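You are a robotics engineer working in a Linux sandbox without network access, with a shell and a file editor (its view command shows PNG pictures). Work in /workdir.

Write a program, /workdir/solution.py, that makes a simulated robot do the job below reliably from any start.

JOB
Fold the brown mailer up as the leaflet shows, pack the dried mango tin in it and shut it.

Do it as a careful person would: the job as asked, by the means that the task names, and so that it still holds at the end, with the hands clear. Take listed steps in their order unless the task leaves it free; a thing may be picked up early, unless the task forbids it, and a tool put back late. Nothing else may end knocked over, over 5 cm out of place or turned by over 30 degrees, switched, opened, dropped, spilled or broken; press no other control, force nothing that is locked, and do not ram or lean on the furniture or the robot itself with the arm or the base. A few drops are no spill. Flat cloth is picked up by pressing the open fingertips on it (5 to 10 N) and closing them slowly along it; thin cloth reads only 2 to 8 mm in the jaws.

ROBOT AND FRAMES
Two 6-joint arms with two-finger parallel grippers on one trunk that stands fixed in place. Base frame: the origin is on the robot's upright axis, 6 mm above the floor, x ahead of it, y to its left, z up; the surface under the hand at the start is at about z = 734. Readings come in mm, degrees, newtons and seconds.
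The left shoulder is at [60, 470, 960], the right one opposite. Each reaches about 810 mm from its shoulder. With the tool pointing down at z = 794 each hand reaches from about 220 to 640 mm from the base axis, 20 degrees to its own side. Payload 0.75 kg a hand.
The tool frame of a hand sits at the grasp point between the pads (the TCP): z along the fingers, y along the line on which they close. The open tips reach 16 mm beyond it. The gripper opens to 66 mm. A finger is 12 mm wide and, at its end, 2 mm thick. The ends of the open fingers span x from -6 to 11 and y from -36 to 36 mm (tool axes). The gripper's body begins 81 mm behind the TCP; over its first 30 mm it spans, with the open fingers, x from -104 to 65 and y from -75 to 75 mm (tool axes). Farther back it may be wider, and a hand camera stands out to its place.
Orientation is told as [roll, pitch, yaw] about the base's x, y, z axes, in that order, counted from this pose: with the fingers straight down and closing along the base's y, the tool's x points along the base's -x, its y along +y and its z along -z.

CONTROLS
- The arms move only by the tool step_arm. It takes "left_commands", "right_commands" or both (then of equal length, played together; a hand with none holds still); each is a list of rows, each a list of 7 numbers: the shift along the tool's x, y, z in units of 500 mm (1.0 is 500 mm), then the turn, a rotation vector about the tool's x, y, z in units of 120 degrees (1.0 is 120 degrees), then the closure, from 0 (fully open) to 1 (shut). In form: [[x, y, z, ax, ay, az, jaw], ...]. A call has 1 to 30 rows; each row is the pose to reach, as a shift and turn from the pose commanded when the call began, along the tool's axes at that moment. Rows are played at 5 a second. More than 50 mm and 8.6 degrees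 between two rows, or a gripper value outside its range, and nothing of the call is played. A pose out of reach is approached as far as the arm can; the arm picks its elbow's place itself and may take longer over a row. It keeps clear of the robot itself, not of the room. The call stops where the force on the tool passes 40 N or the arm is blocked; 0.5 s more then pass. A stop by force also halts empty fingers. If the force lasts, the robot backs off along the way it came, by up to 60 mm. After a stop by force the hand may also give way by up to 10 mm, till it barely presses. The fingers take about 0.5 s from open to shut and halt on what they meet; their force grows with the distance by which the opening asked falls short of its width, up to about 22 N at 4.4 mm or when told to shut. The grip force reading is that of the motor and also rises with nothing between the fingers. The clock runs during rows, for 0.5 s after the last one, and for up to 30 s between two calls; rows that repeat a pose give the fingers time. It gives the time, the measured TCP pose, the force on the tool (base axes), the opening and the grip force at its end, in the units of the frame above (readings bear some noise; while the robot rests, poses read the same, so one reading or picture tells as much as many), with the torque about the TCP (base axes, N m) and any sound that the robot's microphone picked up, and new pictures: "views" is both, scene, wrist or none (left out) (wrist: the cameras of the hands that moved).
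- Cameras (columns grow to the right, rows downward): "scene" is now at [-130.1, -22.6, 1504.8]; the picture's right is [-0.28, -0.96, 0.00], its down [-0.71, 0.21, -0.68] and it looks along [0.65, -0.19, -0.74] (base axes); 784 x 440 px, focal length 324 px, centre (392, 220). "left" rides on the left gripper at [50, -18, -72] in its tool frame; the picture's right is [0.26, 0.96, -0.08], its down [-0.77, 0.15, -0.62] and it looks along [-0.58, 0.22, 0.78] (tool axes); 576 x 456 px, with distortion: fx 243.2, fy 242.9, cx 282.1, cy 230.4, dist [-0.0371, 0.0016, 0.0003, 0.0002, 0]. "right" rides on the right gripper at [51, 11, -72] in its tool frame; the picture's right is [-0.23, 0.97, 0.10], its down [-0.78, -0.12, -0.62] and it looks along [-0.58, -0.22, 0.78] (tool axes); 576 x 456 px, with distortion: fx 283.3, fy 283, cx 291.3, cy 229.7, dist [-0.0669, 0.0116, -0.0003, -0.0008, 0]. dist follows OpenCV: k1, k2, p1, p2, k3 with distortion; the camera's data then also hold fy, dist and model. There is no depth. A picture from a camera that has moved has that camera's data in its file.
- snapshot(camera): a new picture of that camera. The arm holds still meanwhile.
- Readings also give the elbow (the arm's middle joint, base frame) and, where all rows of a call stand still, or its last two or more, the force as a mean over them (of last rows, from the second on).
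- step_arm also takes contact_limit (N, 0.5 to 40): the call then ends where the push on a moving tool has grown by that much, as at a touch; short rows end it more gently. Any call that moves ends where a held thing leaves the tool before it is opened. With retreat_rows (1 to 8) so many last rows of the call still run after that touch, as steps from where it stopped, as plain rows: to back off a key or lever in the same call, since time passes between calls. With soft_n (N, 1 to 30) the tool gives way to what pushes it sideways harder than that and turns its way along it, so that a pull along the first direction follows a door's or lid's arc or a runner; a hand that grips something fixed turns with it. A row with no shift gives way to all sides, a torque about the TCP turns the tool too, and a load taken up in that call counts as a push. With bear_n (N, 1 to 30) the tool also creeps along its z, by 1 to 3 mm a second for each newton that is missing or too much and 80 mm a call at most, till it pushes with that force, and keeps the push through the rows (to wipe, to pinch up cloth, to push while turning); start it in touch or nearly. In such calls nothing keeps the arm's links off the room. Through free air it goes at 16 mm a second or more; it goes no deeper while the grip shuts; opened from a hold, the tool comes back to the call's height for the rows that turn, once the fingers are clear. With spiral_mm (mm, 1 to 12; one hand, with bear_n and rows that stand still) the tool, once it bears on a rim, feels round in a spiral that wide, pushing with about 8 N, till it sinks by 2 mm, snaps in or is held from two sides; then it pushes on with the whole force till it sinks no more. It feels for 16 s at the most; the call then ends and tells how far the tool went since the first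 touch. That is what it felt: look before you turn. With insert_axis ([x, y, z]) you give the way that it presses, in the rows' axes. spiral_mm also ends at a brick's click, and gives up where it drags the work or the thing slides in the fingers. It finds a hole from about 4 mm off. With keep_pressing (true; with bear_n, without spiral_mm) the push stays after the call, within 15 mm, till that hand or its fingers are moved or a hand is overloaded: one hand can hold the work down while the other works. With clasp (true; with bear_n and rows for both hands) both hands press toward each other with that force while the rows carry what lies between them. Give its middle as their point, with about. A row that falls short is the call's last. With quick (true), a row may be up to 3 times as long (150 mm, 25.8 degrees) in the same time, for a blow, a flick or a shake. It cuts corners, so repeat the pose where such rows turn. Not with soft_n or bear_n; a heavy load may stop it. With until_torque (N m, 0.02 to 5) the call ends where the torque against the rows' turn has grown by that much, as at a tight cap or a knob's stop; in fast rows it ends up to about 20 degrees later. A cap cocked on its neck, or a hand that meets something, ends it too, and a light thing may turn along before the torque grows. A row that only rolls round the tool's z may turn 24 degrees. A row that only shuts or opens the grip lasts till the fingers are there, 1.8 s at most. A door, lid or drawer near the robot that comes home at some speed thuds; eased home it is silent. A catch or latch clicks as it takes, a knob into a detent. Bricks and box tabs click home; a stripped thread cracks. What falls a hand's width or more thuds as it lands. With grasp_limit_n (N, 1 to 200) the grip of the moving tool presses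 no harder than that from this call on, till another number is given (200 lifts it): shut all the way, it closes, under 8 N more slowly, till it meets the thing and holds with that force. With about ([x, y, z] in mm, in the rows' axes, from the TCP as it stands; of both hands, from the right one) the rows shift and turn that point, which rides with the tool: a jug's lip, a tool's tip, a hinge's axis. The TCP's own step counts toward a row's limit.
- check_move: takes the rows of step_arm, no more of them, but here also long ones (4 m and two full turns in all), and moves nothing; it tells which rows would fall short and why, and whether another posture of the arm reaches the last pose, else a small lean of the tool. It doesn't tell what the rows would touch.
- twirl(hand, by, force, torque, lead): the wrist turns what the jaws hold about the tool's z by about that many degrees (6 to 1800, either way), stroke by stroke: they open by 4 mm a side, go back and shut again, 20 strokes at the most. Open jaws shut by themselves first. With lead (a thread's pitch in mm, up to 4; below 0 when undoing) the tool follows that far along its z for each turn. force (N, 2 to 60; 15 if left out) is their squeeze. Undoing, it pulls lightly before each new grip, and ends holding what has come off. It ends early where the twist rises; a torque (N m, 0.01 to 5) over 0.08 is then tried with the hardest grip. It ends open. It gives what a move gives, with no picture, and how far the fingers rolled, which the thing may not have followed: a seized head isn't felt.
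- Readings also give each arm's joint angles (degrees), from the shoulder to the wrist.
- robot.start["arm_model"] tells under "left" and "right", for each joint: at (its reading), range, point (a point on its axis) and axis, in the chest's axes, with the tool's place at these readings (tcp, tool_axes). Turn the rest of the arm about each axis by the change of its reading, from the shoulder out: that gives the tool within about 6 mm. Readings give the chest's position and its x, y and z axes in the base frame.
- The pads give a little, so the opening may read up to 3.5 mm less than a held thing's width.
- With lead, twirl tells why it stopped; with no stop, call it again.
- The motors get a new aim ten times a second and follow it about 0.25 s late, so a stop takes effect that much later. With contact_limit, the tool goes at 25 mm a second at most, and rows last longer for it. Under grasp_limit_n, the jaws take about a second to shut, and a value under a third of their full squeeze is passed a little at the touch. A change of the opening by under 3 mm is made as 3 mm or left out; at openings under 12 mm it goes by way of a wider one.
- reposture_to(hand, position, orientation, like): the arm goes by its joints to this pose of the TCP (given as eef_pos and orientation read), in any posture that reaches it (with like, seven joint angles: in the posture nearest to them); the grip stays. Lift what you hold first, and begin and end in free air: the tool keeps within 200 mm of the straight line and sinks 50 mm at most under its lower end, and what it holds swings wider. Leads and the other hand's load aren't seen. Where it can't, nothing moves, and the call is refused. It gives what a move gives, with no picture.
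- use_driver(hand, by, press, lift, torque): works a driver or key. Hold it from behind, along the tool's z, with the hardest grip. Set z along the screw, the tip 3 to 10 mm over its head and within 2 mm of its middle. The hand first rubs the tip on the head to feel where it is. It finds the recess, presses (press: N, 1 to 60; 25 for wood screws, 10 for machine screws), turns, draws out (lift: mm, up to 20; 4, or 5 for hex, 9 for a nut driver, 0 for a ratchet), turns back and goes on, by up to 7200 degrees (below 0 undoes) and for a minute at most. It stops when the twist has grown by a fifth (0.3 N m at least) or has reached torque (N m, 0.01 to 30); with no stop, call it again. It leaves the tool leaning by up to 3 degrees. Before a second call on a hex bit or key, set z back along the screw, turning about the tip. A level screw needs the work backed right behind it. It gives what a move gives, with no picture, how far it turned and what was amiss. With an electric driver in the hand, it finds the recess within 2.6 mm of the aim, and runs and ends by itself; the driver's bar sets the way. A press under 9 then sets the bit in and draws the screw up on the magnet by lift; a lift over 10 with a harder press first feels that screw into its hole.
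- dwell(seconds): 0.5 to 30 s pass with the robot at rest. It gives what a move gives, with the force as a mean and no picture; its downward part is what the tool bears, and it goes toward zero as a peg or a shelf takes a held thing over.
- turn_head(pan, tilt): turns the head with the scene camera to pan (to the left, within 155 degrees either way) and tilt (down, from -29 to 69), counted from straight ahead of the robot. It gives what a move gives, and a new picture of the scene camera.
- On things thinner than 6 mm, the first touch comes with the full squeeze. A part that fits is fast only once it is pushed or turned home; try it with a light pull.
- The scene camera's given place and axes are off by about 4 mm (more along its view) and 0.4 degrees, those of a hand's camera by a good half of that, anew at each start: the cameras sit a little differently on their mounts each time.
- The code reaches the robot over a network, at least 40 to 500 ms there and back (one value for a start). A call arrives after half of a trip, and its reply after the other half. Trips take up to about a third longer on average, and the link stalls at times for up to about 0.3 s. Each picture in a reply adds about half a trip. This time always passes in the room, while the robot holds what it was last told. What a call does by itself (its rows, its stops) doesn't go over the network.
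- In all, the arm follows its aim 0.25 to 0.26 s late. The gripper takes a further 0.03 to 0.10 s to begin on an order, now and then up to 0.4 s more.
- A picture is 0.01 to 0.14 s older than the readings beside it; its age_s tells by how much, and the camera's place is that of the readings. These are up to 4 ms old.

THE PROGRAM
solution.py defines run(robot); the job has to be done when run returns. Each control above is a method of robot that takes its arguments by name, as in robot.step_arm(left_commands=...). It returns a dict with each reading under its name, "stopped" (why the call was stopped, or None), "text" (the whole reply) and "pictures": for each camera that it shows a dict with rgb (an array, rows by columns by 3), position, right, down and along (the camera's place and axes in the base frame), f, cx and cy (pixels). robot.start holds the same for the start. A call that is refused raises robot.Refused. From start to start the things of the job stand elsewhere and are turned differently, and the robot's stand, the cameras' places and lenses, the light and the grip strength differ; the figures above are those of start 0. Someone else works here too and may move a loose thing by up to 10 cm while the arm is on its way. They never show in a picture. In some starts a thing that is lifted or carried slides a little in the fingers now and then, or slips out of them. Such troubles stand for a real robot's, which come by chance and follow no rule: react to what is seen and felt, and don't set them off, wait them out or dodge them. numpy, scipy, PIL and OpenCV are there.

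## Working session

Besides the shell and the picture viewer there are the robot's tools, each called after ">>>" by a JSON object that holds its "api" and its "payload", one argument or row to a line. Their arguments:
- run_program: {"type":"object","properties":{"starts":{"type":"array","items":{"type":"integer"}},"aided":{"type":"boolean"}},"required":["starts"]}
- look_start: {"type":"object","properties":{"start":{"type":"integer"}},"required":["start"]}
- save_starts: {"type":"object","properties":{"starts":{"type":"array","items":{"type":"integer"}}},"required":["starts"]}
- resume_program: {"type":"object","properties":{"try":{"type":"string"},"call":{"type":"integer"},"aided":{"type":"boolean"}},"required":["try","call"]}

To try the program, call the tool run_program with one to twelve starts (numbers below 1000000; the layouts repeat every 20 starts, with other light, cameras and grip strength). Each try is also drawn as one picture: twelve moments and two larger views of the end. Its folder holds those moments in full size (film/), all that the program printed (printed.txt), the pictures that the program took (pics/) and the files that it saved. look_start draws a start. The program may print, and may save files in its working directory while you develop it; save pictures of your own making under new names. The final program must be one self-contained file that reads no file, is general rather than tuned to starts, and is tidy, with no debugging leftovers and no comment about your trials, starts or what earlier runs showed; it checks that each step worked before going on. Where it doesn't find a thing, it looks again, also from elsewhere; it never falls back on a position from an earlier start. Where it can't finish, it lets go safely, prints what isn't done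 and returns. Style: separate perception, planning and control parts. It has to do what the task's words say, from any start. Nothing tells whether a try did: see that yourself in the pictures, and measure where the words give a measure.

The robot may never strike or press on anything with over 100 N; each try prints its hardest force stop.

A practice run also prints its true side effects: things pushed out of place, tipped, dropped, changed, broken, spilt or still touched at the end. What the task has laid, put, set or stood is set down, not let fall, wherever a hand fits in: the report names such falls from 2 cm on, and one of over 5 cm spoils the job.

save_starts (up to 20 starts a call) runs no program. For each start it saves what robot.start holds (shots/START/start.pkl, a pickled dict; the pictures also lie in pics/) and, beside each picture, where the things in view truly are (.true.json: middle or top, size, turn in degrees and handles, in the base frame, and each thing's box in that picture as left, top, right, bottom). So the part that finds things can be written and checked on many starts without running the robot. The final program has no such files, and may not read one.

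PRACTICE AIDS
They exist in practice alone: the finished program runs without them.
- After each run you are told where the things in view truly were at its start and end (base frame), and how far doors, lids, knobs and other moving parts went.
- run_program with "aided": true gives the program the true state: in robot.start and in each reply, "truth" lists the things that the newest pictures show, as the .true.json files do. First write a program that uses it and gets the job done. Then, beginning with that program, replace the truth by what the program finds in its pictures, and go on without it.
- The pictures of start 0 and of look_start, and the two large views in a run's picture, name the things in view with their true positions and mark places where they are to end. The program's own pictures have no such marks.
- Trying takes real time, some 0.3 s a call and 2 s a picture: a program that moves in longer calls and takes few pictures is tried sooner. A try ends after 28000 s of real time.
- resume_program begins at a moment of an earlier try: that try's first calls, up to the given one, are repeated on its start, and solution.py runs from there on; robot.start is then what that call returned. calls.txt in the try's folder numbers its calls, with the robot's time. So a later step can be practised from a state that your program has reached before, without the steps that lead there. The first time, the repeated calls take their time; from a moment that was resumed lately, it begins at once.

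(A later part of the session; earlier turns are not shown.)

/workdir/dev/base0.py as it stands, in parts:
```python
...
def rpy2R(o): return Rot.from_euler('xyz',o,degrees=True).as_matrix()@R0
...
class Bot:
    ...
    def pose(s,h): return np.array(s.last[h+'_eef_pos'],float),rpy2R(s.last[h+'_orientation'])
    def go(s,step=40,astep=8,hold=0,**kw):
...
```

```bash
cd /workdir/runs/003_start0 && ls . pics film && cat calls.txt | cut -c1-250 && head -c 4500 printed.txt
```

```text
.:
calls.txt
film
film.png
pics
printed.txt
solution.py

film:
00_0s.png
01_0s.png
02_2s.png
03_2s.png
04_8s.png
05_8s.png
06_14s.png
07_14s.png
08_19s.png
09_19s.png
10_20s.png
11_20s.png

pics:
000_left.json
000_left.png
000_right.json
000_right.png
000_scene.json
000_scene.png
001_left.json
001_left.png
001_right.json
001_right.png
001_scene.json
001_scene.png
002_right.json
002_right.png
003_right.json
003_right.png
004_right.json
004_right.png
005_right.json
005_right.png
008_left.json
008_left.png
008_scene.json
008_scene.png
009_left.json
009_left.png
010_left.json
010_left.png
011_left.json
011_left.png
011_scene.json
011_scene.png
1 1.9 s step_arm
2 3.8 s step_arm
3 5.2 s step_arm
4 6.8 s step_arm
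5 8.4 s step_arm
6 11.3 s step_arm
7 13.7 s step_arm
8 15.4 s step_arm
9 17.4 s step_arm
10 19.2 s step_arm
['Refused', 'start']
time: 1.9
left_eef_pos: [331.8, 420.8, 1000.3]
left_orientation: [-0.4, 0.0, 0.0]
left_wrist_force: [5.9, -0.3, 1.5]
left_torque: [0.02, -0.19, 0.01]
left_width: 66.0
left_grasp_force: 0.0
left_joint angles: [10.0, -14.4, 0.0, 117.0, 0.4, 77.3, 9.8]
left_elbow: [44.0, 472.9, 1265.0]
right_eef_pos: [518.0, -59.4, 902.7]
right_orientation: [0.2, -29.4, 14.6]
right_wrist_force: [-5.4, -6.0, 0.4]
right_torque: [-0.04, 0.11, -0.05]
right_width: 66.0
right_grasp_force: 0.1
right_joint angles: [46.7, 40.2, 0.0, 64.2, -19.2, 51.7, 40.8]
right_elbow: [224.0, -296.0, 1151.1]
left joints allow a turn about the tool's z of: [180.0, -160.0]
right joints allow a turn about the tool's z of: [130.0, -210.0]
chest position: [0.1, 0.0, 959.9]
chest axes: [[1.0, 0.0, 0.0], [0.0, 1.0, 0.0], [0.0, 0.0, 1.0]]
head pan, tilt: [-16.4, 47.4]
dict_keys(['stopped', 'text', 'time', 'left_eef_pos', 'left_orientation', 'left_wrist_force', 'left_torque', 'left_width', 'left_grasp_force', 'left_joint angles', 'left_elbow', 'right_eef_pos', 'right_orientation', 'right_wrist_force', 'right_torque', 'right_width', 'right_grasp_force', 'right_joint angles', 'right_elbow', "left joints allow a turn about the tool's z of", "right joints allow a turn about the tool's z of", 'chest position', 'chest axes', 'head pan, tilt', 'truth', 'pictures'])
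time: 8.4
left_eef_pos: [330.5, 421.2, 1000.2]
left_orientation: [-0.4, -0.1, -0.1]
left_wrist_force: [5.8, -0.5, 1.0]
left_torque: [0.0, -0.03, -0.02]
left_width: 66.0
left_grasp_force: 0.0
left_joint angles: [10.0, -14.7, 0.0, 117.2, 0.4, 77.3, 9.7]
left_elbow: [42.0, 472.9, 1264.9]
right_eef_pos: [557.1, -28.2, 830.4]
right_orientation: [-0.4, -44.7, 25.1]
right_wrist_force: [-4.5, -5.2, 2.2]
right_torque: [-0.13, 0.03, -0.1]
right_width: 66.0
right_grasp_force: 0.1
right_joint angles: [46.1, 49.3, 0.0, 68.2, -37.9, 24.7, 50.5]
right_elbow: [244.9, -278.0, 1111.1]
right joints allow a turn about the tool's z of: [120.0, -220.0]
chest position: [0.1, 0.0, 959.9]
chest axes: [[1.0, 0.0, 0.0], [0.0, 1.0, 0.0], [0.0, 0.0, 1.0]]
head pan, tilt: [-16.4, 47.4]
time: 13.7
left_eef_pos: [377.6, 130.6, 928.4]
left_orientation: [0.4, 14.8, -44.6]
left_wrist_force: [-5.1, 7.0, -1.8]
left_torque: [0.0, -0.08, -0.02]
left_width: 66.0
left_grasp_force: 0.0
left_joint angles: [46.8, 34.8, 0.0, 64.9, 0.2, 95.1, 2.1]
left_elbow: [210.9, 309.1, 1172.0]
right_eef_pos: [333.4, -297.4, 998.9]
right_orientation: [0.3, 0.0, 0.0]
right_wrist_force: [4.7, 2.8, -0.3]
right_torque: [0.0, -0.13, -0.02]
right_width: 66.0
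right_grasp_force: 0.0
right_joint angles: [32.1, -5.6, 0.0, 108.2, 0.3, 77.2, 32.0]
right_elbow: [85.0, -453.8, 1263.9]
left joints allow a turn about the tool's z of: [170.0, -170.0]
chest position: [0.1, 0.0, 959.9]
chest axes: [[1.0, 0.0, 0.0], [0.0, 1.0, 0.0], [0.0, 0.0, 1.0]]
head pan, tilt: [-16.4, 47.4]
time: 19.2
left_eef_pos: [478.4, 60.6, 802.6]
left_orientation: [0.0, 0.1, -45.4]
left_wrist_force: [-9.9, 10.3, 0.7]
left_torque: [-0.08, -0.05, -0.02]
left_width: 0.0
left_grasp_force: 17.2
left_joint angles: [44.4, 60.5, 0.0, 39.8, 0.0, 79.9, -1.0]
left_elbow: [268.0, 266.9, 1056.1]
right_eef_pos: [333.4, -297.4, 998.9]
right_orientation: [0.3, 0.0, 0.0]
right_wrist_force: [4.4, 2.7, 0.2]
right_torque: [0.06, -0.13, -0.02]
right_width: 66.0
right_grasp_force: 0.0
right_joint angles: [32.1, -5.6, 0.0, 108.2, 0.3, 77.2, 32.0]
right_elbow: [85.0, -453.8, 1263.9]
left joints allow a turn about the tool's z of: [170.0, -170.0]
chest position: [0.1, 0.0, 959.9]
chest axes: [[1.0, 0.0, 0.0], [0.0, 1.0, 0.0], [0.0, 0.0, 1.0]]
head pan, tilt: [-16.4, 47.4]
[{"name": "brown mailer", "centre": [366.0, 130.0, 735.0], "size": [181.0, 113.0, 3.0], "yaw": 48.0, "tilt": 0, "foot_top_z": [734.0, 737.0]}, {"name": "dried mango tin", "centre": [428.0, -286.0, 751.0], "size": [120.0, 56.0, 34.0], "yaw": -156.0, "tilt": 0, "foot_top_z": [734.0, 768.0]}, {"name": "brown mailer inside", "top": [363.0, 133.0, 737.0], "size": [137.0, 86.0], "yaw": 48.0}, {"name": "brown mailer front wall", "centre": [427.0, 75.0, 735.0], "moves": "turns", "axis": [-0.67, -0.74, 0.0], "pivot": [408.0, 92.0, 735.0], "now": 0.0, "shut_open": [90.0, 0.0]}, {"name": "brown mailer right front ear", "centre": [501.0, 159.0, 735.0], "handles": [[511.0, 176.0, 735.0]], "moves": "turns", "axis": [0.74, -0.67, 0.0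], "pivot": [486.0, 139.0, 735.0], "now": -0.0, "shut_open": [90.0, 0.0]}, {"name": "brown mailer left front ear", "centre": [351.0, -8
```

View /workdir/runs/003_start0/film.png

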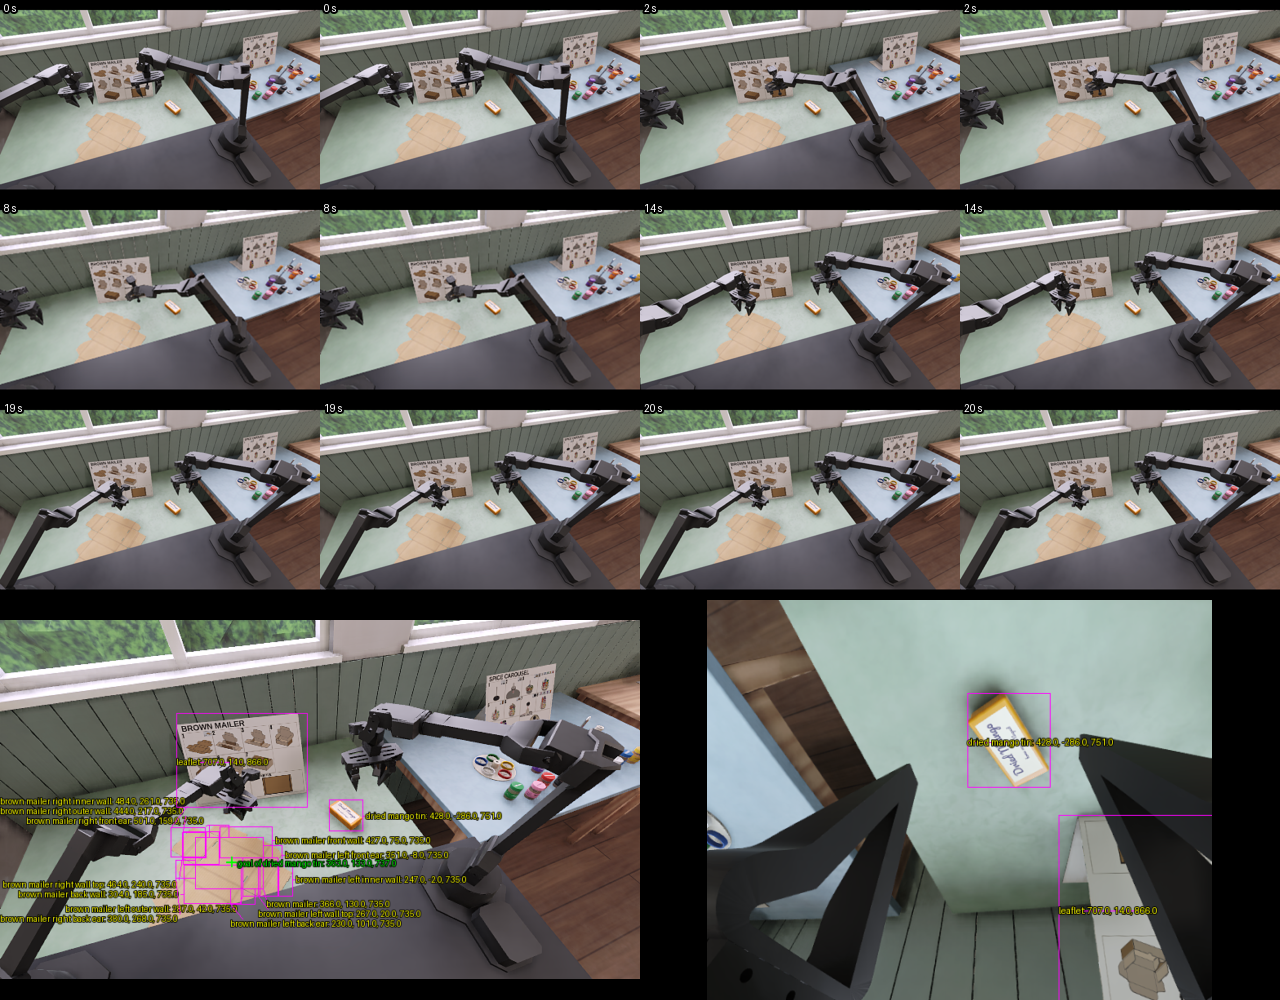

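```bash
cd /workdir && cat > dev/mont.py <<'E'
#!/usr/bin/env python3
# usage: mont.py out cols scale files...   (wrist pictures are turned upright)
import sys,cv2,numpy as np,os
out,cols,sc=sys.argv[1],int(sys.argv[2]),float(sys.argv[3])
ims=[]
for f in sys.argv[4:]:
    im=cv2.imread(f)
    if im is None: continue
    if im.shape[:2]==(456,576): im=im[::-1,::-1].copy()
    im=cv2.resize(im,None,fx=sc,fy=sc,interpolation=cv2.INTER_AREA if sc<1 else cv2.INTER_CUBIC)
    cv2.putText(im,os.path.basename(f)[:-4],(3,14),0,0.45,(0,0,255),1)
    ims.append(im)
H=max(i.shape[0] for i in ims);W=max(i.shape[1] for i in ims)
rows=(len(ims)+cols-1)//cols
M=np.zeros((rows*H,cols*W,3),np.uint8)
for k,i in enumerate(ims): M[k//cols*H:k//cols*H+i.shape[0],k%cols*W:k%cols*W+i.shape[1]]=i
cv2.imwrite(out,M)
E
chmod +x dev/mont.py; cd runs/003_start0/pics; ../../../dev/mont.py /tmp/a.png 2 1.3 00[1235]_right.png;  ../../../dev/mont.py /tmp/b.png 2 1.3 00[89]_left.png 01?_left.png
```

```text
(no output)
```

View /tmp/a.png

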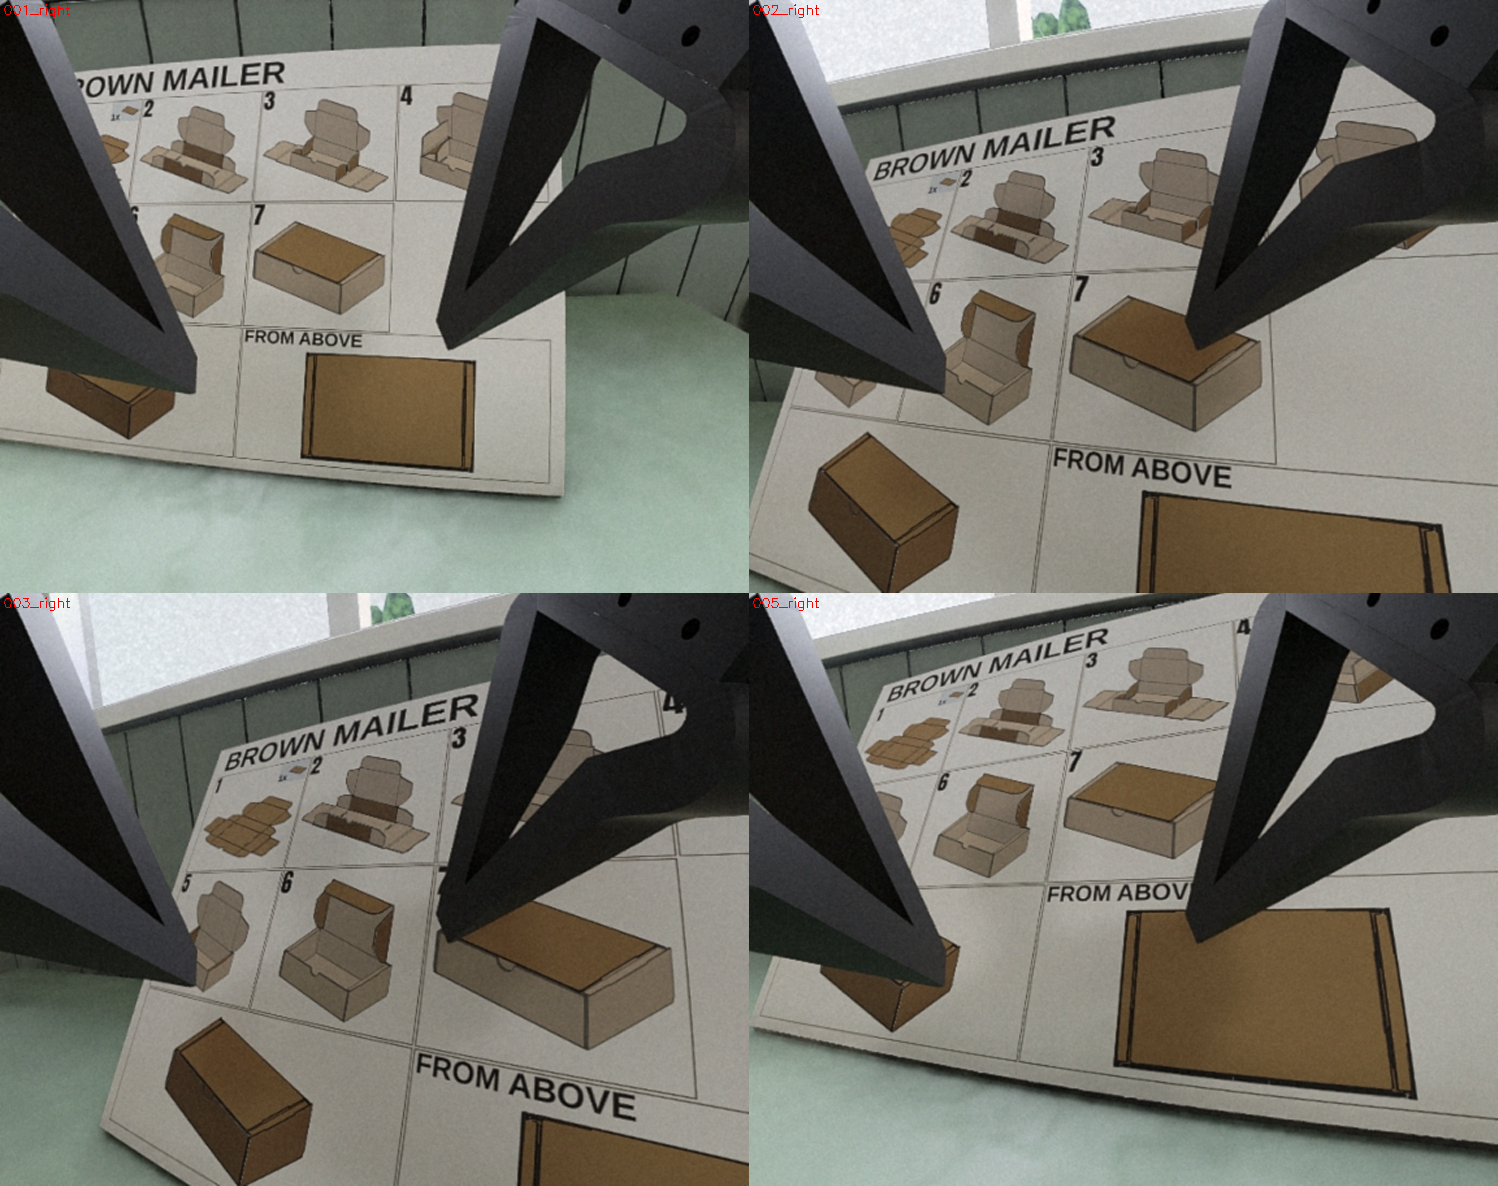

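View /tmp/b.png

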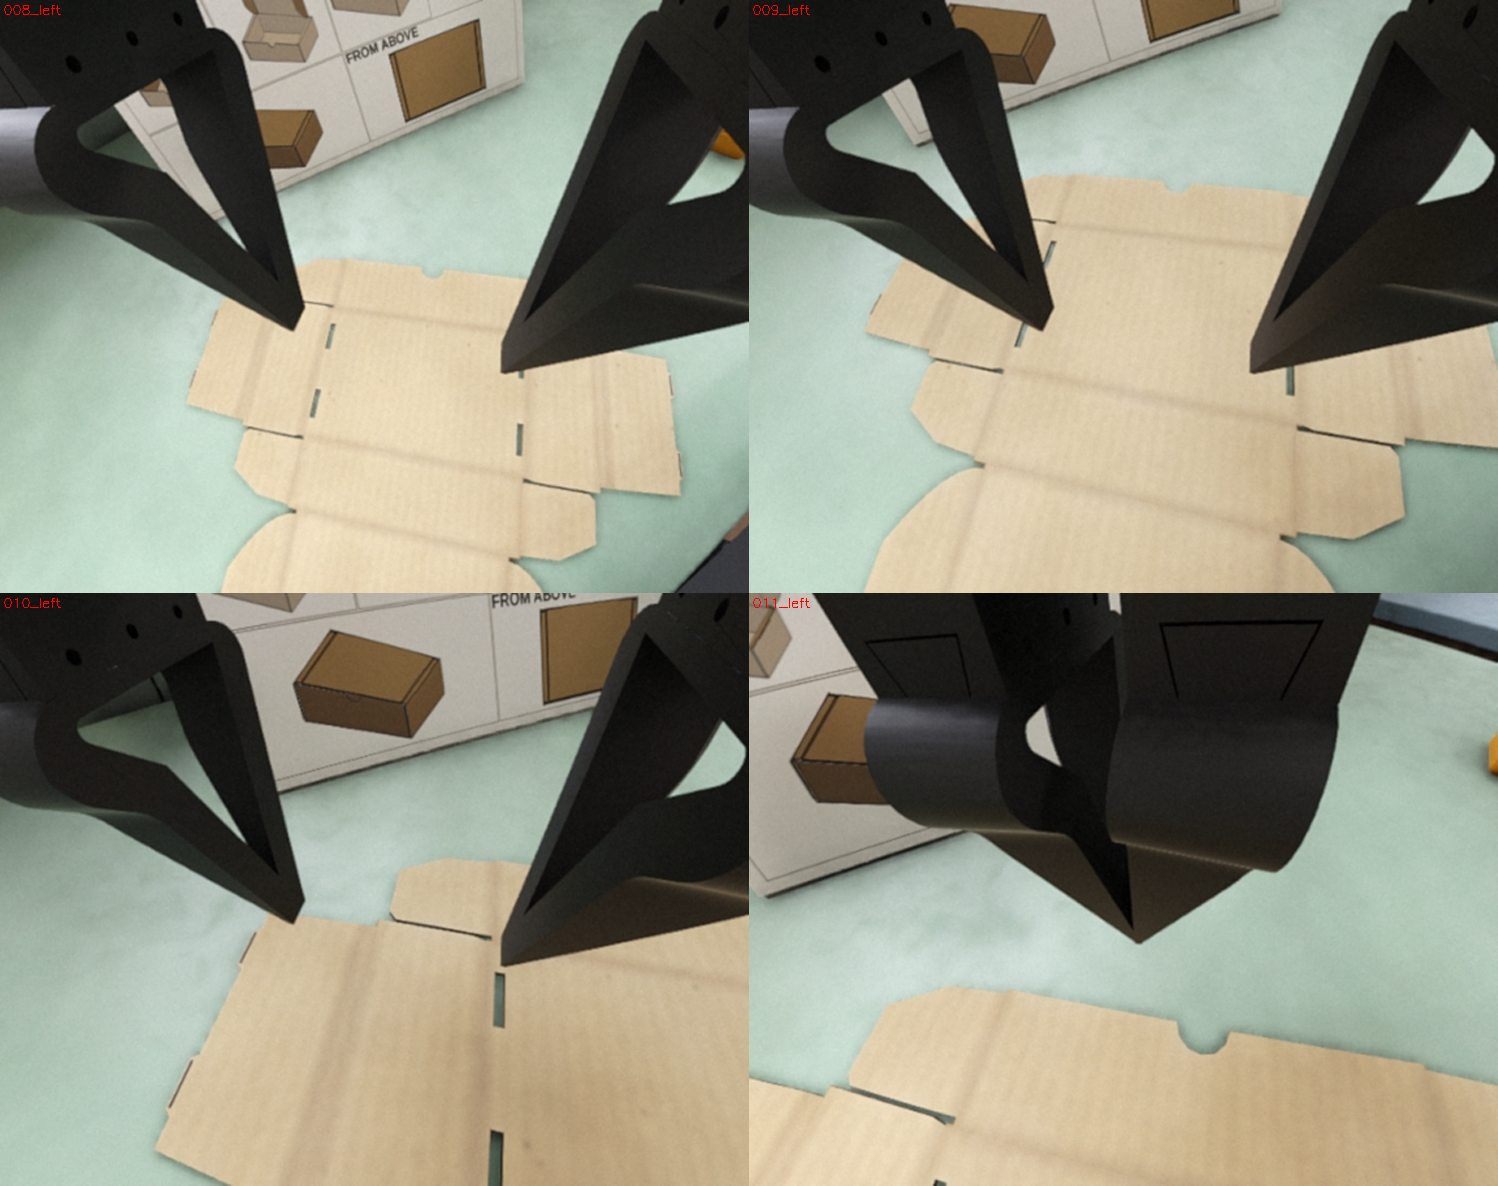

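```bash
cd /workdir && cat >> dev/base0.py <<'E'
def angles(r):
    return ' '.join(f"{''.join(w[0] for w in t['name'].split()[2:])}={t['now']:.0f}" for t in r.get('truth',[]) if 'now' in t and abs(t['now'])>0.5)
def box(r):
    for t in r.get('truth',[]):
        if t['name']=='brown mailer': return t['centre'],t['yaw'],t['tilt']
def rep(tag,r,h):
    print(tag,r['time'],r[h+'_eef_pos'],r[h+'_orientation'],'F',r[h+'_wrist_force'],'w',r[h+'_width'],box(r),angles(r),[l for l in r['text'].split('\n') if 'sound' in l or 'heard' in l])
E
cat dev/base0.py > solution.py; cat >> solution.py <<'E'
def run(robot):
    b=Bot(robot)
    # look at each other's hand
    r=b.go(left=([380,120,900],rpy2R([0,0,0]),0),right=([380,-90,930],rpy2R([0,-55,90]),0),views='wrist')
    r=b.go(left=([380,120,900],rpy2R([0,0,-90]),0),right=([380,-90,930],rpy2R([0,-55,90]),0),views='wrist')
    r=b.go(left=([380,100,900],rpy2R([0,0,-90]),1),right=([380,-40,900],rpy2R([0,-55,90]),0),views='wrist')
    r=b.go(left=([380,100,900],rpy2R([0,0,0]),1),right=([380,-40,900],rpy2R([0,-55,90]),0),views='both')
    RR=rpy2R([0,-25,70])
    RL=rpy2R([0,0,0])
    r=b.go(left=([334,360,820],RL,1),right=([325,100,820],RR,1),views='both')
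    r=b.go(right=([325,100,750],RR,1),contact_limit=6,step=5); rep('R',r,'right'); print(r['text'])
    r=b.go(left=([334,360,750],RL,1),contact_limit=4,step=5,views='wrist'); rep('L',r,'left')
    r=robot.step_arm(left_commands=[[0,0,0,0,0,0,1]]*2); rep('L',r,'left')
    b.cmd['left']=(b.pose('left')[0],RL)
    p=b.cmd['left'][0].copy()
    for k in range(8):
        p=p+[0,-4,0]
        r=b.go(left=(p,RL,1),step=2); rep('push',r,'left')
    r=robot.snapshot(camera='left')
    for k in range(10):
        p=p+[0,-1-k,5]
        r=b.go(left=(p,RL,1),step=2,views='both' if k%3==0 else 'none'); rep('lift',r,'left')
    print('.'*2500)
E
```

```text
(no output)
```

>>> {"api": "run_program", "payload": {
  "starts": [2],
  "aided": true
}}

```text
start 2: the program ran to its end; ended at 43 s after 27 calls; force stops 0; side effects: none; picture: runs/004_start2/film.png
truly, at the start (base frame, mm): brown mailer middle [327.0, 132.0, 751.0], turned -92.0 degrees; dried mango tin middle [304.0, -140.0, 766.0], turned 36.0 degrees; brown mailer inside top [331.0, 131.0, 752.0], turned -92.0 degrees; brown mailer right inner wall middle [320.0, -45.0, 751.0], turned to 0.0 degrees (shut 90.0, open 0.0); brown mailer right wall top middle [321.0, -16.0, 751.0], turned to 0.0 degrees (shut 90.0, open 0.0); brown mailer right outer wall middle [322.0, 14.0, 751.0], turned to -0.0 degrees (shut 90.0, open 0.0); brown mailer right back ear middle [404.0, 16.0, 751.0], turned to 0.0 degrees (shut 90.0, open 0.0); brown mailer right front ear middle [241.0, 22.0, 751.0], turned to -0.0 degrees (shut 90.0, open 0.0); brown mailer right lid wing middle [489.0, 27.0, 751.0], turned to 0.0 degrees (shut 90.0, open 0.0); brown mailer left outer wall middle [331.0, 249.0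, 751.0], turned to -0.0 degrees (shut 90.0, open 0.0); brown mailer left back ear middle [412.0, 241.0, 751.0], turned to 0.0 degrees (shut 90.0, open 0.0); brown mailer left wall top middle [332.0, 279.0, 751.0], turned to 0.0 degrees (shut 90.0, open 0.0); brown mailer left inner wall middle [333.0, 308.0, 751.0], turned to 0.0 degrees (shut 90.0, open 0.0); brown mailer back wall middle [410.0, 129.0, 751.0], turned to -0.0 degrees (shut 90.0, open 0.0); brown mailer left front ear middle [249.0, 247.0, 751.0], turned to -0.0 degrees (shut 90.0, open 0.0); brown mailer front wall middle [244.0, 135.0, 751.0], turned to 0.0 degrees (shut 90.0, open 0.0)
truly, at the end (base frame, mm): brown mailer middle [327.0, 128.0, 751.0], turned -91.0 degrees; dried mango tin middle [304.0, -140.0, 766.0], turned 36.0 degrees; brown mailer inside top [331.0, 128.0, 753.0], turned -91.0 degrees; brown mailer left wall top middle [331.0, 275.0, 751.0], turned to 0.0 degrees (shut 90.0, open 0.0); brown mailer left inner wall middle [332.0, 304.0, 751.0], turned to -0.0 degrees (shut 90.0, open 0.0); brown mailer left outer wall middle [330.0, 245.0, 751.0], turned to 0.0 degrees (shut 90.0, open 0.0); brown mailer front wall middle [244.0, 130.0, 751.0], turned to 0.0 degrees (shut 90.0, open 0.0); brown mailer back wall middle [410.0, 126.0, 751.0], turned to -0.0 degrees (shut 90.0, open 0.0); brown mailer right outer wall middle [324.0, 10.0, 751.0], turned to 0.0 degrees (shut 90.0, open 0.0); brown mailer left back ear middle [412.0, 238.0, 751.0], turned to 0.0 degrees (shut 90.0, open 0.0); brown mailer left front ear middle [248.0, 242.0, 751.0], turned to 0.0 degrees (shut 90.0, open 0.0); brown mailer right front ear middle [243.0, 18.0, 751.0], turned to 0.0 degrees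 (shut 90.0, open 0.0); brown mailer right wall top middle [323.0, -19.0, 751.0], turned to -0.0 degrees (shut 90.0, open 0.0); brown mailer right inner wall middle [323.0, -49.0, 751.0], turned to -0.0 degrees (shut 90.0, open 0.0); brown mailer lid middle [492.0, 124.0, 751.0], turned to 0.0 degrees (shut 90.0, open 0.0); brown mailer left lid wing middle [495.0, 222.0, 751.0], turned to 0.0 degrees (shut 90.0, open 0.0)
truly, parts that move: brown mailer right inner wall turns from 90 (shut) to 0 (open) degrees: 0 at the start, 0 to 0 on the way, -0 at the end; brown mailer right wall top turns from 90 (shut) to 0 (open) degrees: 0 at the start, 0 to 0 on the way, -0 at the end; brown mailer right outer wall turns from 90 (shut) to 0 (open) degrees: -0 at the start, -0 to -0 on the way, 0 at the end; brown mailer right back ear turns from 90 (shut) to 0 (open) degrees: 0 at the start, 0 to 0 on the way, 0 at the end; brown mailer right front ear turns from 90 (shut) to 0 (open) degrees: -0 at the start, -0 to -0 on the way, 0 at the end; brown mailer right lid wing turns from 90 (shut) to 0 (open) degrees: 0 at the start, 0 to 0 on the way, 0 at the end; brown mailer left outer wall turns from 90 (shut) to 0 (open) degrees: -0 at the start, -0 to 0.1 on the way, 0 at the end; brown mailer left back ear turns from 90 (shut) to 0 (open) degrees: 0 at the start, 0 to 0 on the way, 0 at the end
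................................................................................................................................................................................................................................................................................................................................................................................................................................................................................................................................................................................................................................................................................................................................................................................................................................................................................................................................................................................................................................................................................................................................................................................................................................................................................................................................................................................................................................................................................................................................................................................................................................................................................................................................................................................................................................................................................................................................................................................................................................................................................................................................................................................................................................................................................................................................................................................................................................................................................................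...................................................................................................
```

```bash
cd /workdir; d=$(ls -d runs/* | tail -1); grep -v '^\.\.\.' $d/printed.txt | cut -c1-220; ls $d/pics/*.png | xargs -n1 basename | tr '\n' ' '
```

```text
STOP stopped in row 13 (right hand): the force on the tool changed by as much as was asked; the commanded pose now lies on the row's line, as far along as the tool got
R 16.3 [326.3, 102.8, 771.5] [-0.5, -25.5, 70.2] F [-1.5, -4.1, 1.4] w 0.0 ([327.0, 132.0, 751.0], -92.0, 0)  []
time: 16.3
left_eef_pos: [334.4, 358.1, 818.1]
left_orientation: [-0.1, 0.2, -0.2]
left_wrist_force: [-0.6, 0.3, -0.7]
left_torque: [-0.04, -0.15, -0.03]
left_width: 0.0
left_grasp_force: 26.2
left_joint angles: [22.1, 8.7, 0.0, 131.3, 0.3, 40.2, 21.6]
left_elbow: [157.1, 430.9, 1248.0]
right_eef_pos: [326.3, 102.8, 771.5]
right_orientation: [-0.5, -25.5, 70.2]
right_wrist_force: [-1.5, -4.1, 1.4]
right_torque: [0.21, -0.12, -0.01]
right_width: 0.0
right_grasp_force: 25.9
right_joint angles: [64.4, 54.2, 0.0, 62.6, 3.2, 37.8, -7.7]
right_elbow: [180.2, -219.2, 1087.0]
right joints allow a turn about the tool's z of: [180.0, -160.0]
chest position: [0.0, 0.1, 960.1]
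chest axes: [[1.0, 0.0, 0.0], [0.0, 1.0, 0.0], [0.0, 0.0, 1.0]]
head pan, tilt: [14.6, 50.1]
stopped in row 13 (right hand): the force on the tool changed by as much as was asked; the commanded pose now lies on the row's line, as far along as the tool got
STOP stopped in row 13 (left hand): the force on the tool changed by as much as was asked; the commanded pose now lies on the row's line, as far along as the tool got
L 19.5 [337.2, 356.9, 765.1] [-0.3, -0.2, -0.1] F [2.9, -1.0, 2.9] w 0.0 ([327.0, 132.0, 751.0], -92.0, 0)  []
L 20.5 [336.6, 357.0, 765.3] [-0.3, 0.0, -0.1] F [1.3, 0.6, 1.5] w 0.0 ([327.0, 132.0, 751.0], -92.0, 0)  []
push 21.4 [334.0, 355.3, 765.3] [-0.1, 0.5, -0.1] F [-2.5, 0.8, -0.8] w 0.0 ([327.0, 132.0, 751.0], -92.0, 0)  []
push 22.4 [333.6, 351.1, 765.9] [-0.1, 0.4, -0.1] F [-1.8, 1.5, 0.3] w 0.0 ([327.0, 132.0, 751.0], -92.0, 0)  []
push 23.4 [334.7, 346.8, 766.8] [-0.1, 0.3, 0.0] F [-3.4, 1.9, 1.9] w 0.0 ([327.0, 132.0, 751.0], -92.0, 0)  []
push 24.3 [333.6, 343.0, 766.3] [-0.1, 0.4, -0.1] F [-3.2, 2.0, 0.8] w 0.0 ([327.0, 132.0, 751.0], -92.0, 0)  []
push 25.3 [334.2, 338.7, 766.4] [-0.1, 0.3, -0.1] F [-3.5, 2.3, 2.3] w 0.0 ([327.0, 132.0, 751.0], -92.0, 0)  []
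push 26.2 [334.5, 335.1, 766.3] [-0.1, 0.3, 0.0] F [-2.6, 2.4, 2.1] w 0.0 ([327.0, 132.0, 751.0], -92.0, 0)  []
push 27.2 [334.1, 332.3, 766.2] [-0.1, 0.3, 0.1] F [-4.2, 2.8, 2.1] w 0.0 ([327.0, 132.0, 751.0], -92.0, 0)  []
push 28.1 [334.9, 331.0, 766.2] [0.1, 0.4, 0.2] F [-2.9, 4.1, 2.6] w 0.0 ([327.0, 131.0, 751.0], -92.0, 0)  []
lift 29.4 [332.0, 328.9, 766.6] [0.4, 1.0, -0.1] F [-0.8, 1.6, -2.9] w 0.0 ([327.0, 129.0, 751.0], -92.0, 0)  []
lift 30.6 [331.0, 326.5, 770.1] [0.5, 1.2, -0.2] F [0.8, 1.1, -4.6] w 0.0 ([327.0, 128.0, 751.0], -91.0, 0)  []
lift 31.7 [330.9, 323.3, 774.8] [0.5, 1.3, -0.2] F [0.0, -0.4, -4.4] w 0.0 ([327.0, 128.0, 751.0], -91.0, 0)  []
lift 33.0 [331.8, 319.1, 780.1] [0.5, 1.2, -0.2] F [-0.2, 0.6, -4.5] w 0.0 ([327.0, 128.0, 751.0], -91.0, 0)  []
lift 34.5 [331.6, 314.2, 785.0] [0.5, 1.2, -0.1] F [0.7, 0.8, -3.8] w 0.0 ([327.0, 128.0, 751.0], -91.0, 0)  []
lift 35.8 [331.1, 308.5, 790.2] [0.5, 1.2, -0.2] F [1.2, -1.0, -4.6] w 0.0 ([327.0, 128.0, 751.0], -91.0, 0)  []
lift 37.4 [331.8, 301.6, 794.3] [0.4, 1.0, -0.1] F [0.4, 0.0, -4.5] w 0.0 ([327.0, 128.0, 751.0], -91.0, 0)  []
lift 39.0 [331.3, 294.2, 799.2] [0.5, 1.0, -0.1] F [0.3, -0.7, -4.8] w 0.0 ([327.0, 128.0, 751.0], -91.0, 0)  []
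lift 40.7 [331.4, 284.5, 804.8] [0.5, 1.0, -0.1] F [-0.3, 0.9, -4.2] w 0.0 ([327.0, 128.0, 751.0], -91.0, 0)  []
lift 42.5 [331.5, 274.7, 809.6] [0.4, 0.9, -0.1] F [0.3, 0.8, -3.5] w 0.0 ([327.0, 128.0, 751.0], -91.0, 0)  []
000_left.png 000_right.png 000_scene.png 001_left.png 001_right.png 002_left.png 002_right.png 004_left.png 004_right.png 005_left.png 005_right.png 005_scene.png 006_left.png 006_right.png 006_scene.png 008_left.png 020_left.png 021_left.png 021_scene.png 024_left.png 024_scene.png 027_left.png 027_scene.png 030_left.png 030_scene.png 
```

```bash
cd /workdir/runs/004_start2/pics; ../../../dev/mont.py /tmp/a.png 3 0.9 00[12456]_right.png 020_left.png
```

```text
(no output)
```

View /tmp/a.png

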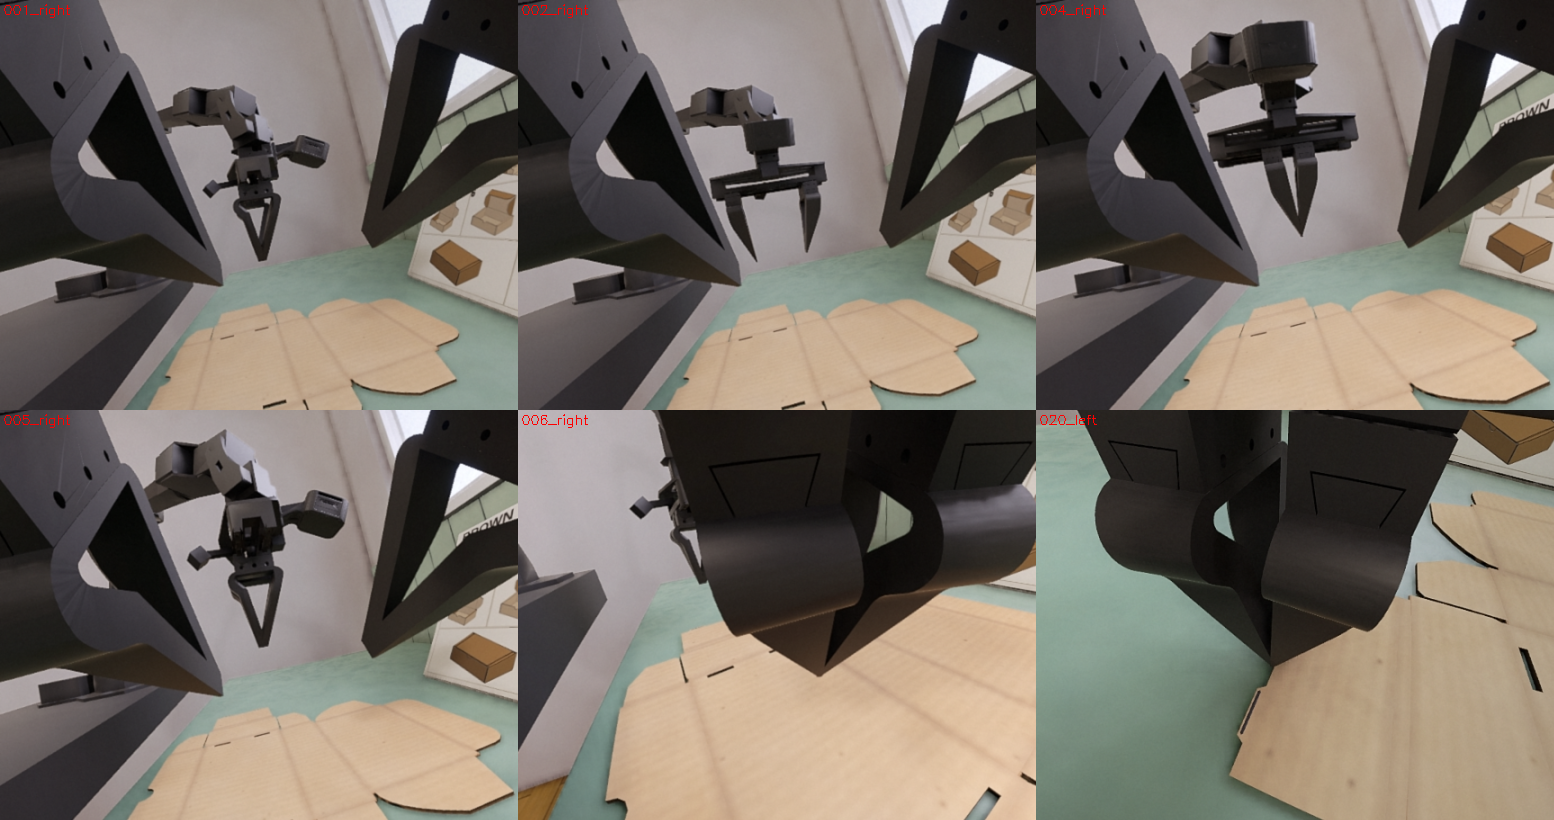

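```bash
cd /workdir && cat > dev/camu.py <<'E'
import json,numpy as np,cv2
def load(f):
    p=json.load(open(f[:-4]+'.json')); p={k:(np.array(v) if isinstance(v,list) else v) for k,v in p.items()}
    p['rgb']=cv2.imread(f)[...,::-1].copy(); return p
def proj(p,P):
    Q=P-p['position']; a=Q@p['along']; x=Q@p['right']/a; y=Q@p['down']/a
    if 'dist' in p:
        k1,k2,p1,p2,k3=p['dist']; r=x*x+y*y; g=1+k1*r+k2*r*r+k3*r**3
        x,y=x*g+2*p1*x*y+p2*(r+2*x*x),y*g+p1*(r+2*y*y)+2*p2*x*y
    return np.stack([x*p['f']+p['cx'],y*p.get('fy',p['f'])+p['cy']],-1)
def plane(p,o,ex,ey,xr,yr,s,grid=10):
    xs=np.arange(*xr,1/s); ys=np.arange(*yr,1/s)
    X,Y=np.meshgrid(xs,ys)
    uv=proj(p,np.array(o)+X[...,None]*np.array(ex)+Y[...,None]*np.array(ey)).astype('f4')
    im=cv2.remap(p['rgb'][...,::-1].copy(),uv[...,0],uv[...,1],cv2.INTER_CUBIC)
    if grid:
        ov=im.copy()
        for x in range(int(np.ceil(xr[0]/grid))*grid,xr[1],grid):
            cv2.line(ov,(int((x-xr[0])*s),0),(int((x-xr[0])*s),im.shape[0]),(0,255,255),1)
        for y in range(int(np.ceil(yr[0]/grid))*grid,yr[1],grid):
            cv2.line(ov,(0,int((y-yr[0])*s)),(im.shape[1],int((y-yr[0])*s)),(0,255,255),1)
        im=cv2.addWeighted(im,.75,ov,.25,0)
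        for x in range(int(np.ceil(xr[0]/grid/2))*grid*2,xr[1],grid*2): cv2.putText(im,str(x),(int((x-xr[0])*s),12),0,.4,(0,0,255))
        for y in range(int(np.ceil(yr[0]/grid/2))*grid*2,yr[1],grid*2): cv2.putText(im,str(y),(0,int((y-yr[0])*s)),0,.4,(0,0,255))
    return im
E
cd dev; python3 -c "
from camu import *
a=plane(load('../runs/004_start2/pics/004_right.png'),[380,100,900],[1,0,0],[0,0,-1],(-90,90),(-130,40),4)
b=plane(load('../runs/004_start2/pics/005_right.png'),[380,100,900],[1,0,0],[0,0,-1],(-90,120),(-130,40),4)
im=np.hstack([a,b]); cv2.imwrite('/tmp/a.png',(255*(im/255.)**.6).astype('u1'))
"; cd ..; python3 - <<'E'
import json,numpy as np,collections
A=collections.defaultdict(list)
for s in range(20):
    T={}
    for c in ['scene','left','right']:
        for t in json.load(open(f'shots/{s}/pics/000_{c}.true.json'))['things']: T[t['name']]=t
    m=T['brown mailer']; 
    a=np.radians(m['yaw'])
    if 'brown mailer right inner wall' in T and 'brown mailer left inner wall' in T:
        d=np.array(T['brown mailer right inner wall']['centre'])-T['brown mailer left inner wall']['centre']; a=np.arctan2(d[1],d[0])
    R=np.array([[np.cos(a),np.sin(a)],[-np.sin(a),np.cos(a)]])
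    for n,t in T.items():
        if 'pivot' in t and 'mailer' in n: A[n].append([*R@(np.array(t['pivot'])-m['centre'])[:2],t['pivot'][2]-m['foot_top_z'][0],*R@(np.array(t['centre'])-m['centre'])[:2]])
    A['th'].append([m['foot_top_z'][1]-m['foot_top_z'][0]])
for n in sorted(A): print(n,len(A[n]),np.mean(A[n],0).round(1))
E
```

```text
brown mailer back wall 20 [ 0.1 56.5  1.6 -0.1 83.2]
brown mailer front wall 19 [  0.1 -56.5   1.5   0.2 -82.8]
brown mailer left back ear 16 [ -87.2   83.9    1.6 -111.9   81.7]
brown mailer left front ear 16 [ -87.2  -83.7    1.5 -111.9  -81.8]
brown mailer left inner wall 15 [-150.5   -0.3    1.6 -176.7   -0.3]
brown mailer left lid wing 10 [-79.6 162.7   1.5 -98.8 165.5]
brown mailer left outer wall 20 [-9.070e+01 -1.000e-01  1.600e+00 -1.175e+02 -1.000e-01]
brown mailer left wall top 17 [-1.438e+02 -1.000e-01  1.600e+00 -1.471e+02 -2.000e-01]
brown mailer lid 18 [-1.000e-01  1.095e+02  1.500e+00 -2.000e-01  1.644e+02]
brown mailer right back ear 19 [ 87.5  83.7   1.5 112.2  81.6]
brown mailer right front ear 14 [ 87.6 -83.5   1.5 112.4 -81.6]
brown mailer right inner wall 13 [ 1.508e+02 -1.000e-01  1.500e+00  1.769e+02 -1.000e-01]
brown mailer right lid wing 14 [ 79.5 162.8   1.6  98.5 165.9]
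brown mailer right outer wall 19 [9.080e+01 1.000e-01 1.500e+00 1.176e+02 1.000e-01]
brown mailer right wall top 18 [1.438e+02 1.000e-01 1.500e+00 1.474e+02 2.000e-01]
brown mailer tuck flap 7 [ 2.000e-01  2.189e+02  1.600e+00 -0.000e+00  2.421e+02]
th 20 [3.]
```

View /tmp/a.png

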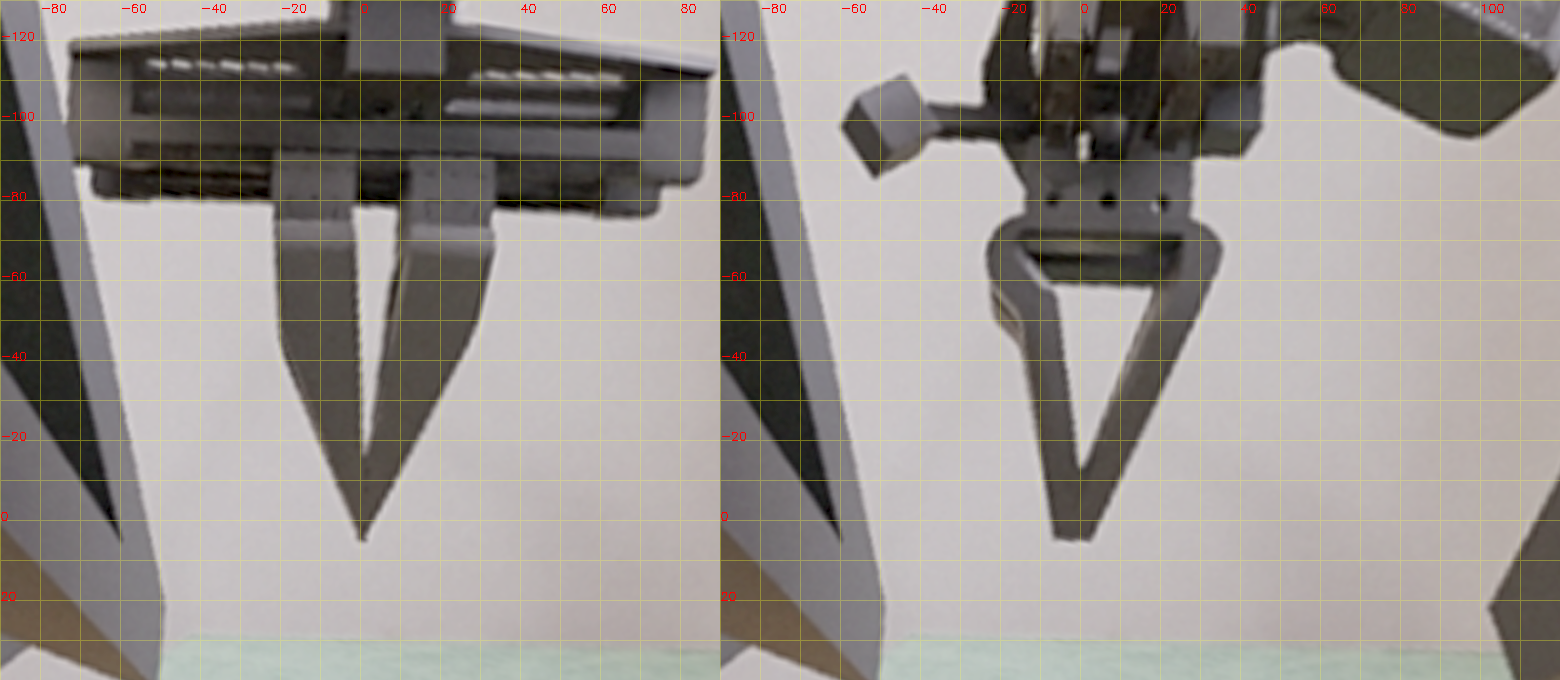

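```bash
cd /workdir && cat > dev/last.sh <<'E'
#!/bin/bash
d=$(ls -d /workdir/runs/* | tail -${1:-1} | head -1); echo $d; grep -v '^ *$' $d/printed.txt | cut -c1-${2:-200}
E
chmod +x dev/last.sh
sed -i "s/,\[l for l in r\['text'\].split('\\\\n') if 'sound' in l or 'heard' in l\])/,*[l for l in r['text'].split('\\\\n') if 'sound' in l or 'heard' in l])/" dev/base0.py; tail -2 dev/base0.py
cat dev/base0.py > solution.py; cat >> solution.py <<'E'
def run(robot):
    b=Bot(robot)
    RR=rpy2R([0,-30,70])
    RL=rpy2R([0,0,0])
    r=b.go(left=([334,350,820],RL,1),right=([325,100,820],RR,1))
    for z in (775,770,765,760,755):
        r=b.go(right=([325,100,z],RR,1),step=8); rep('R%d'%z,r,'right')
    r=robot.dwell(seconds=3); rep('dw',r,'right')
    r=b.go(left=([334,350,763],RL,1),step=8); rep('L',r,'left')
    for y in (334,330,326,322,318):
        r=b.go(left=([334,y,764],RL,1),step=4); rep('push%d'%y,r,'left')
    # arc about the outer wall's crease
    y0=132+90.7
    for a in (3,6,10,20,30,45,60,75,90,100):
        t=np.radians(a); rad=318-y0
        r=b.go(left=([334,y0+rad*np.cos(t),764+rad*np.sin(t)],RL,1),step=3,views='wrist' if a in(10,45,90) else 'none'); rep('lift%d'%a,r,'left')
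    r=b.go(left=([334,y0+100,900],RL,1),step=10,views='both'); rep('off',r,'left')
    r=robot.dwell(seconds=3); rep('dw',r,'right')
    r=robot.dwell(seconds=10); rep('dw',r,'right')
    print(' '*2500)
E
```

```text
def rep(tag,r,h):
    print(tag,r['time'],r[h+'_eef_pos'],r[h+'_orientation'],'F',r[h+'_wrist_force'],'w',r[h+'_width'],box(r),angles(r),*[l for l in r['text'].split('\n') if 'sound' in l or 'heard' in l])
```

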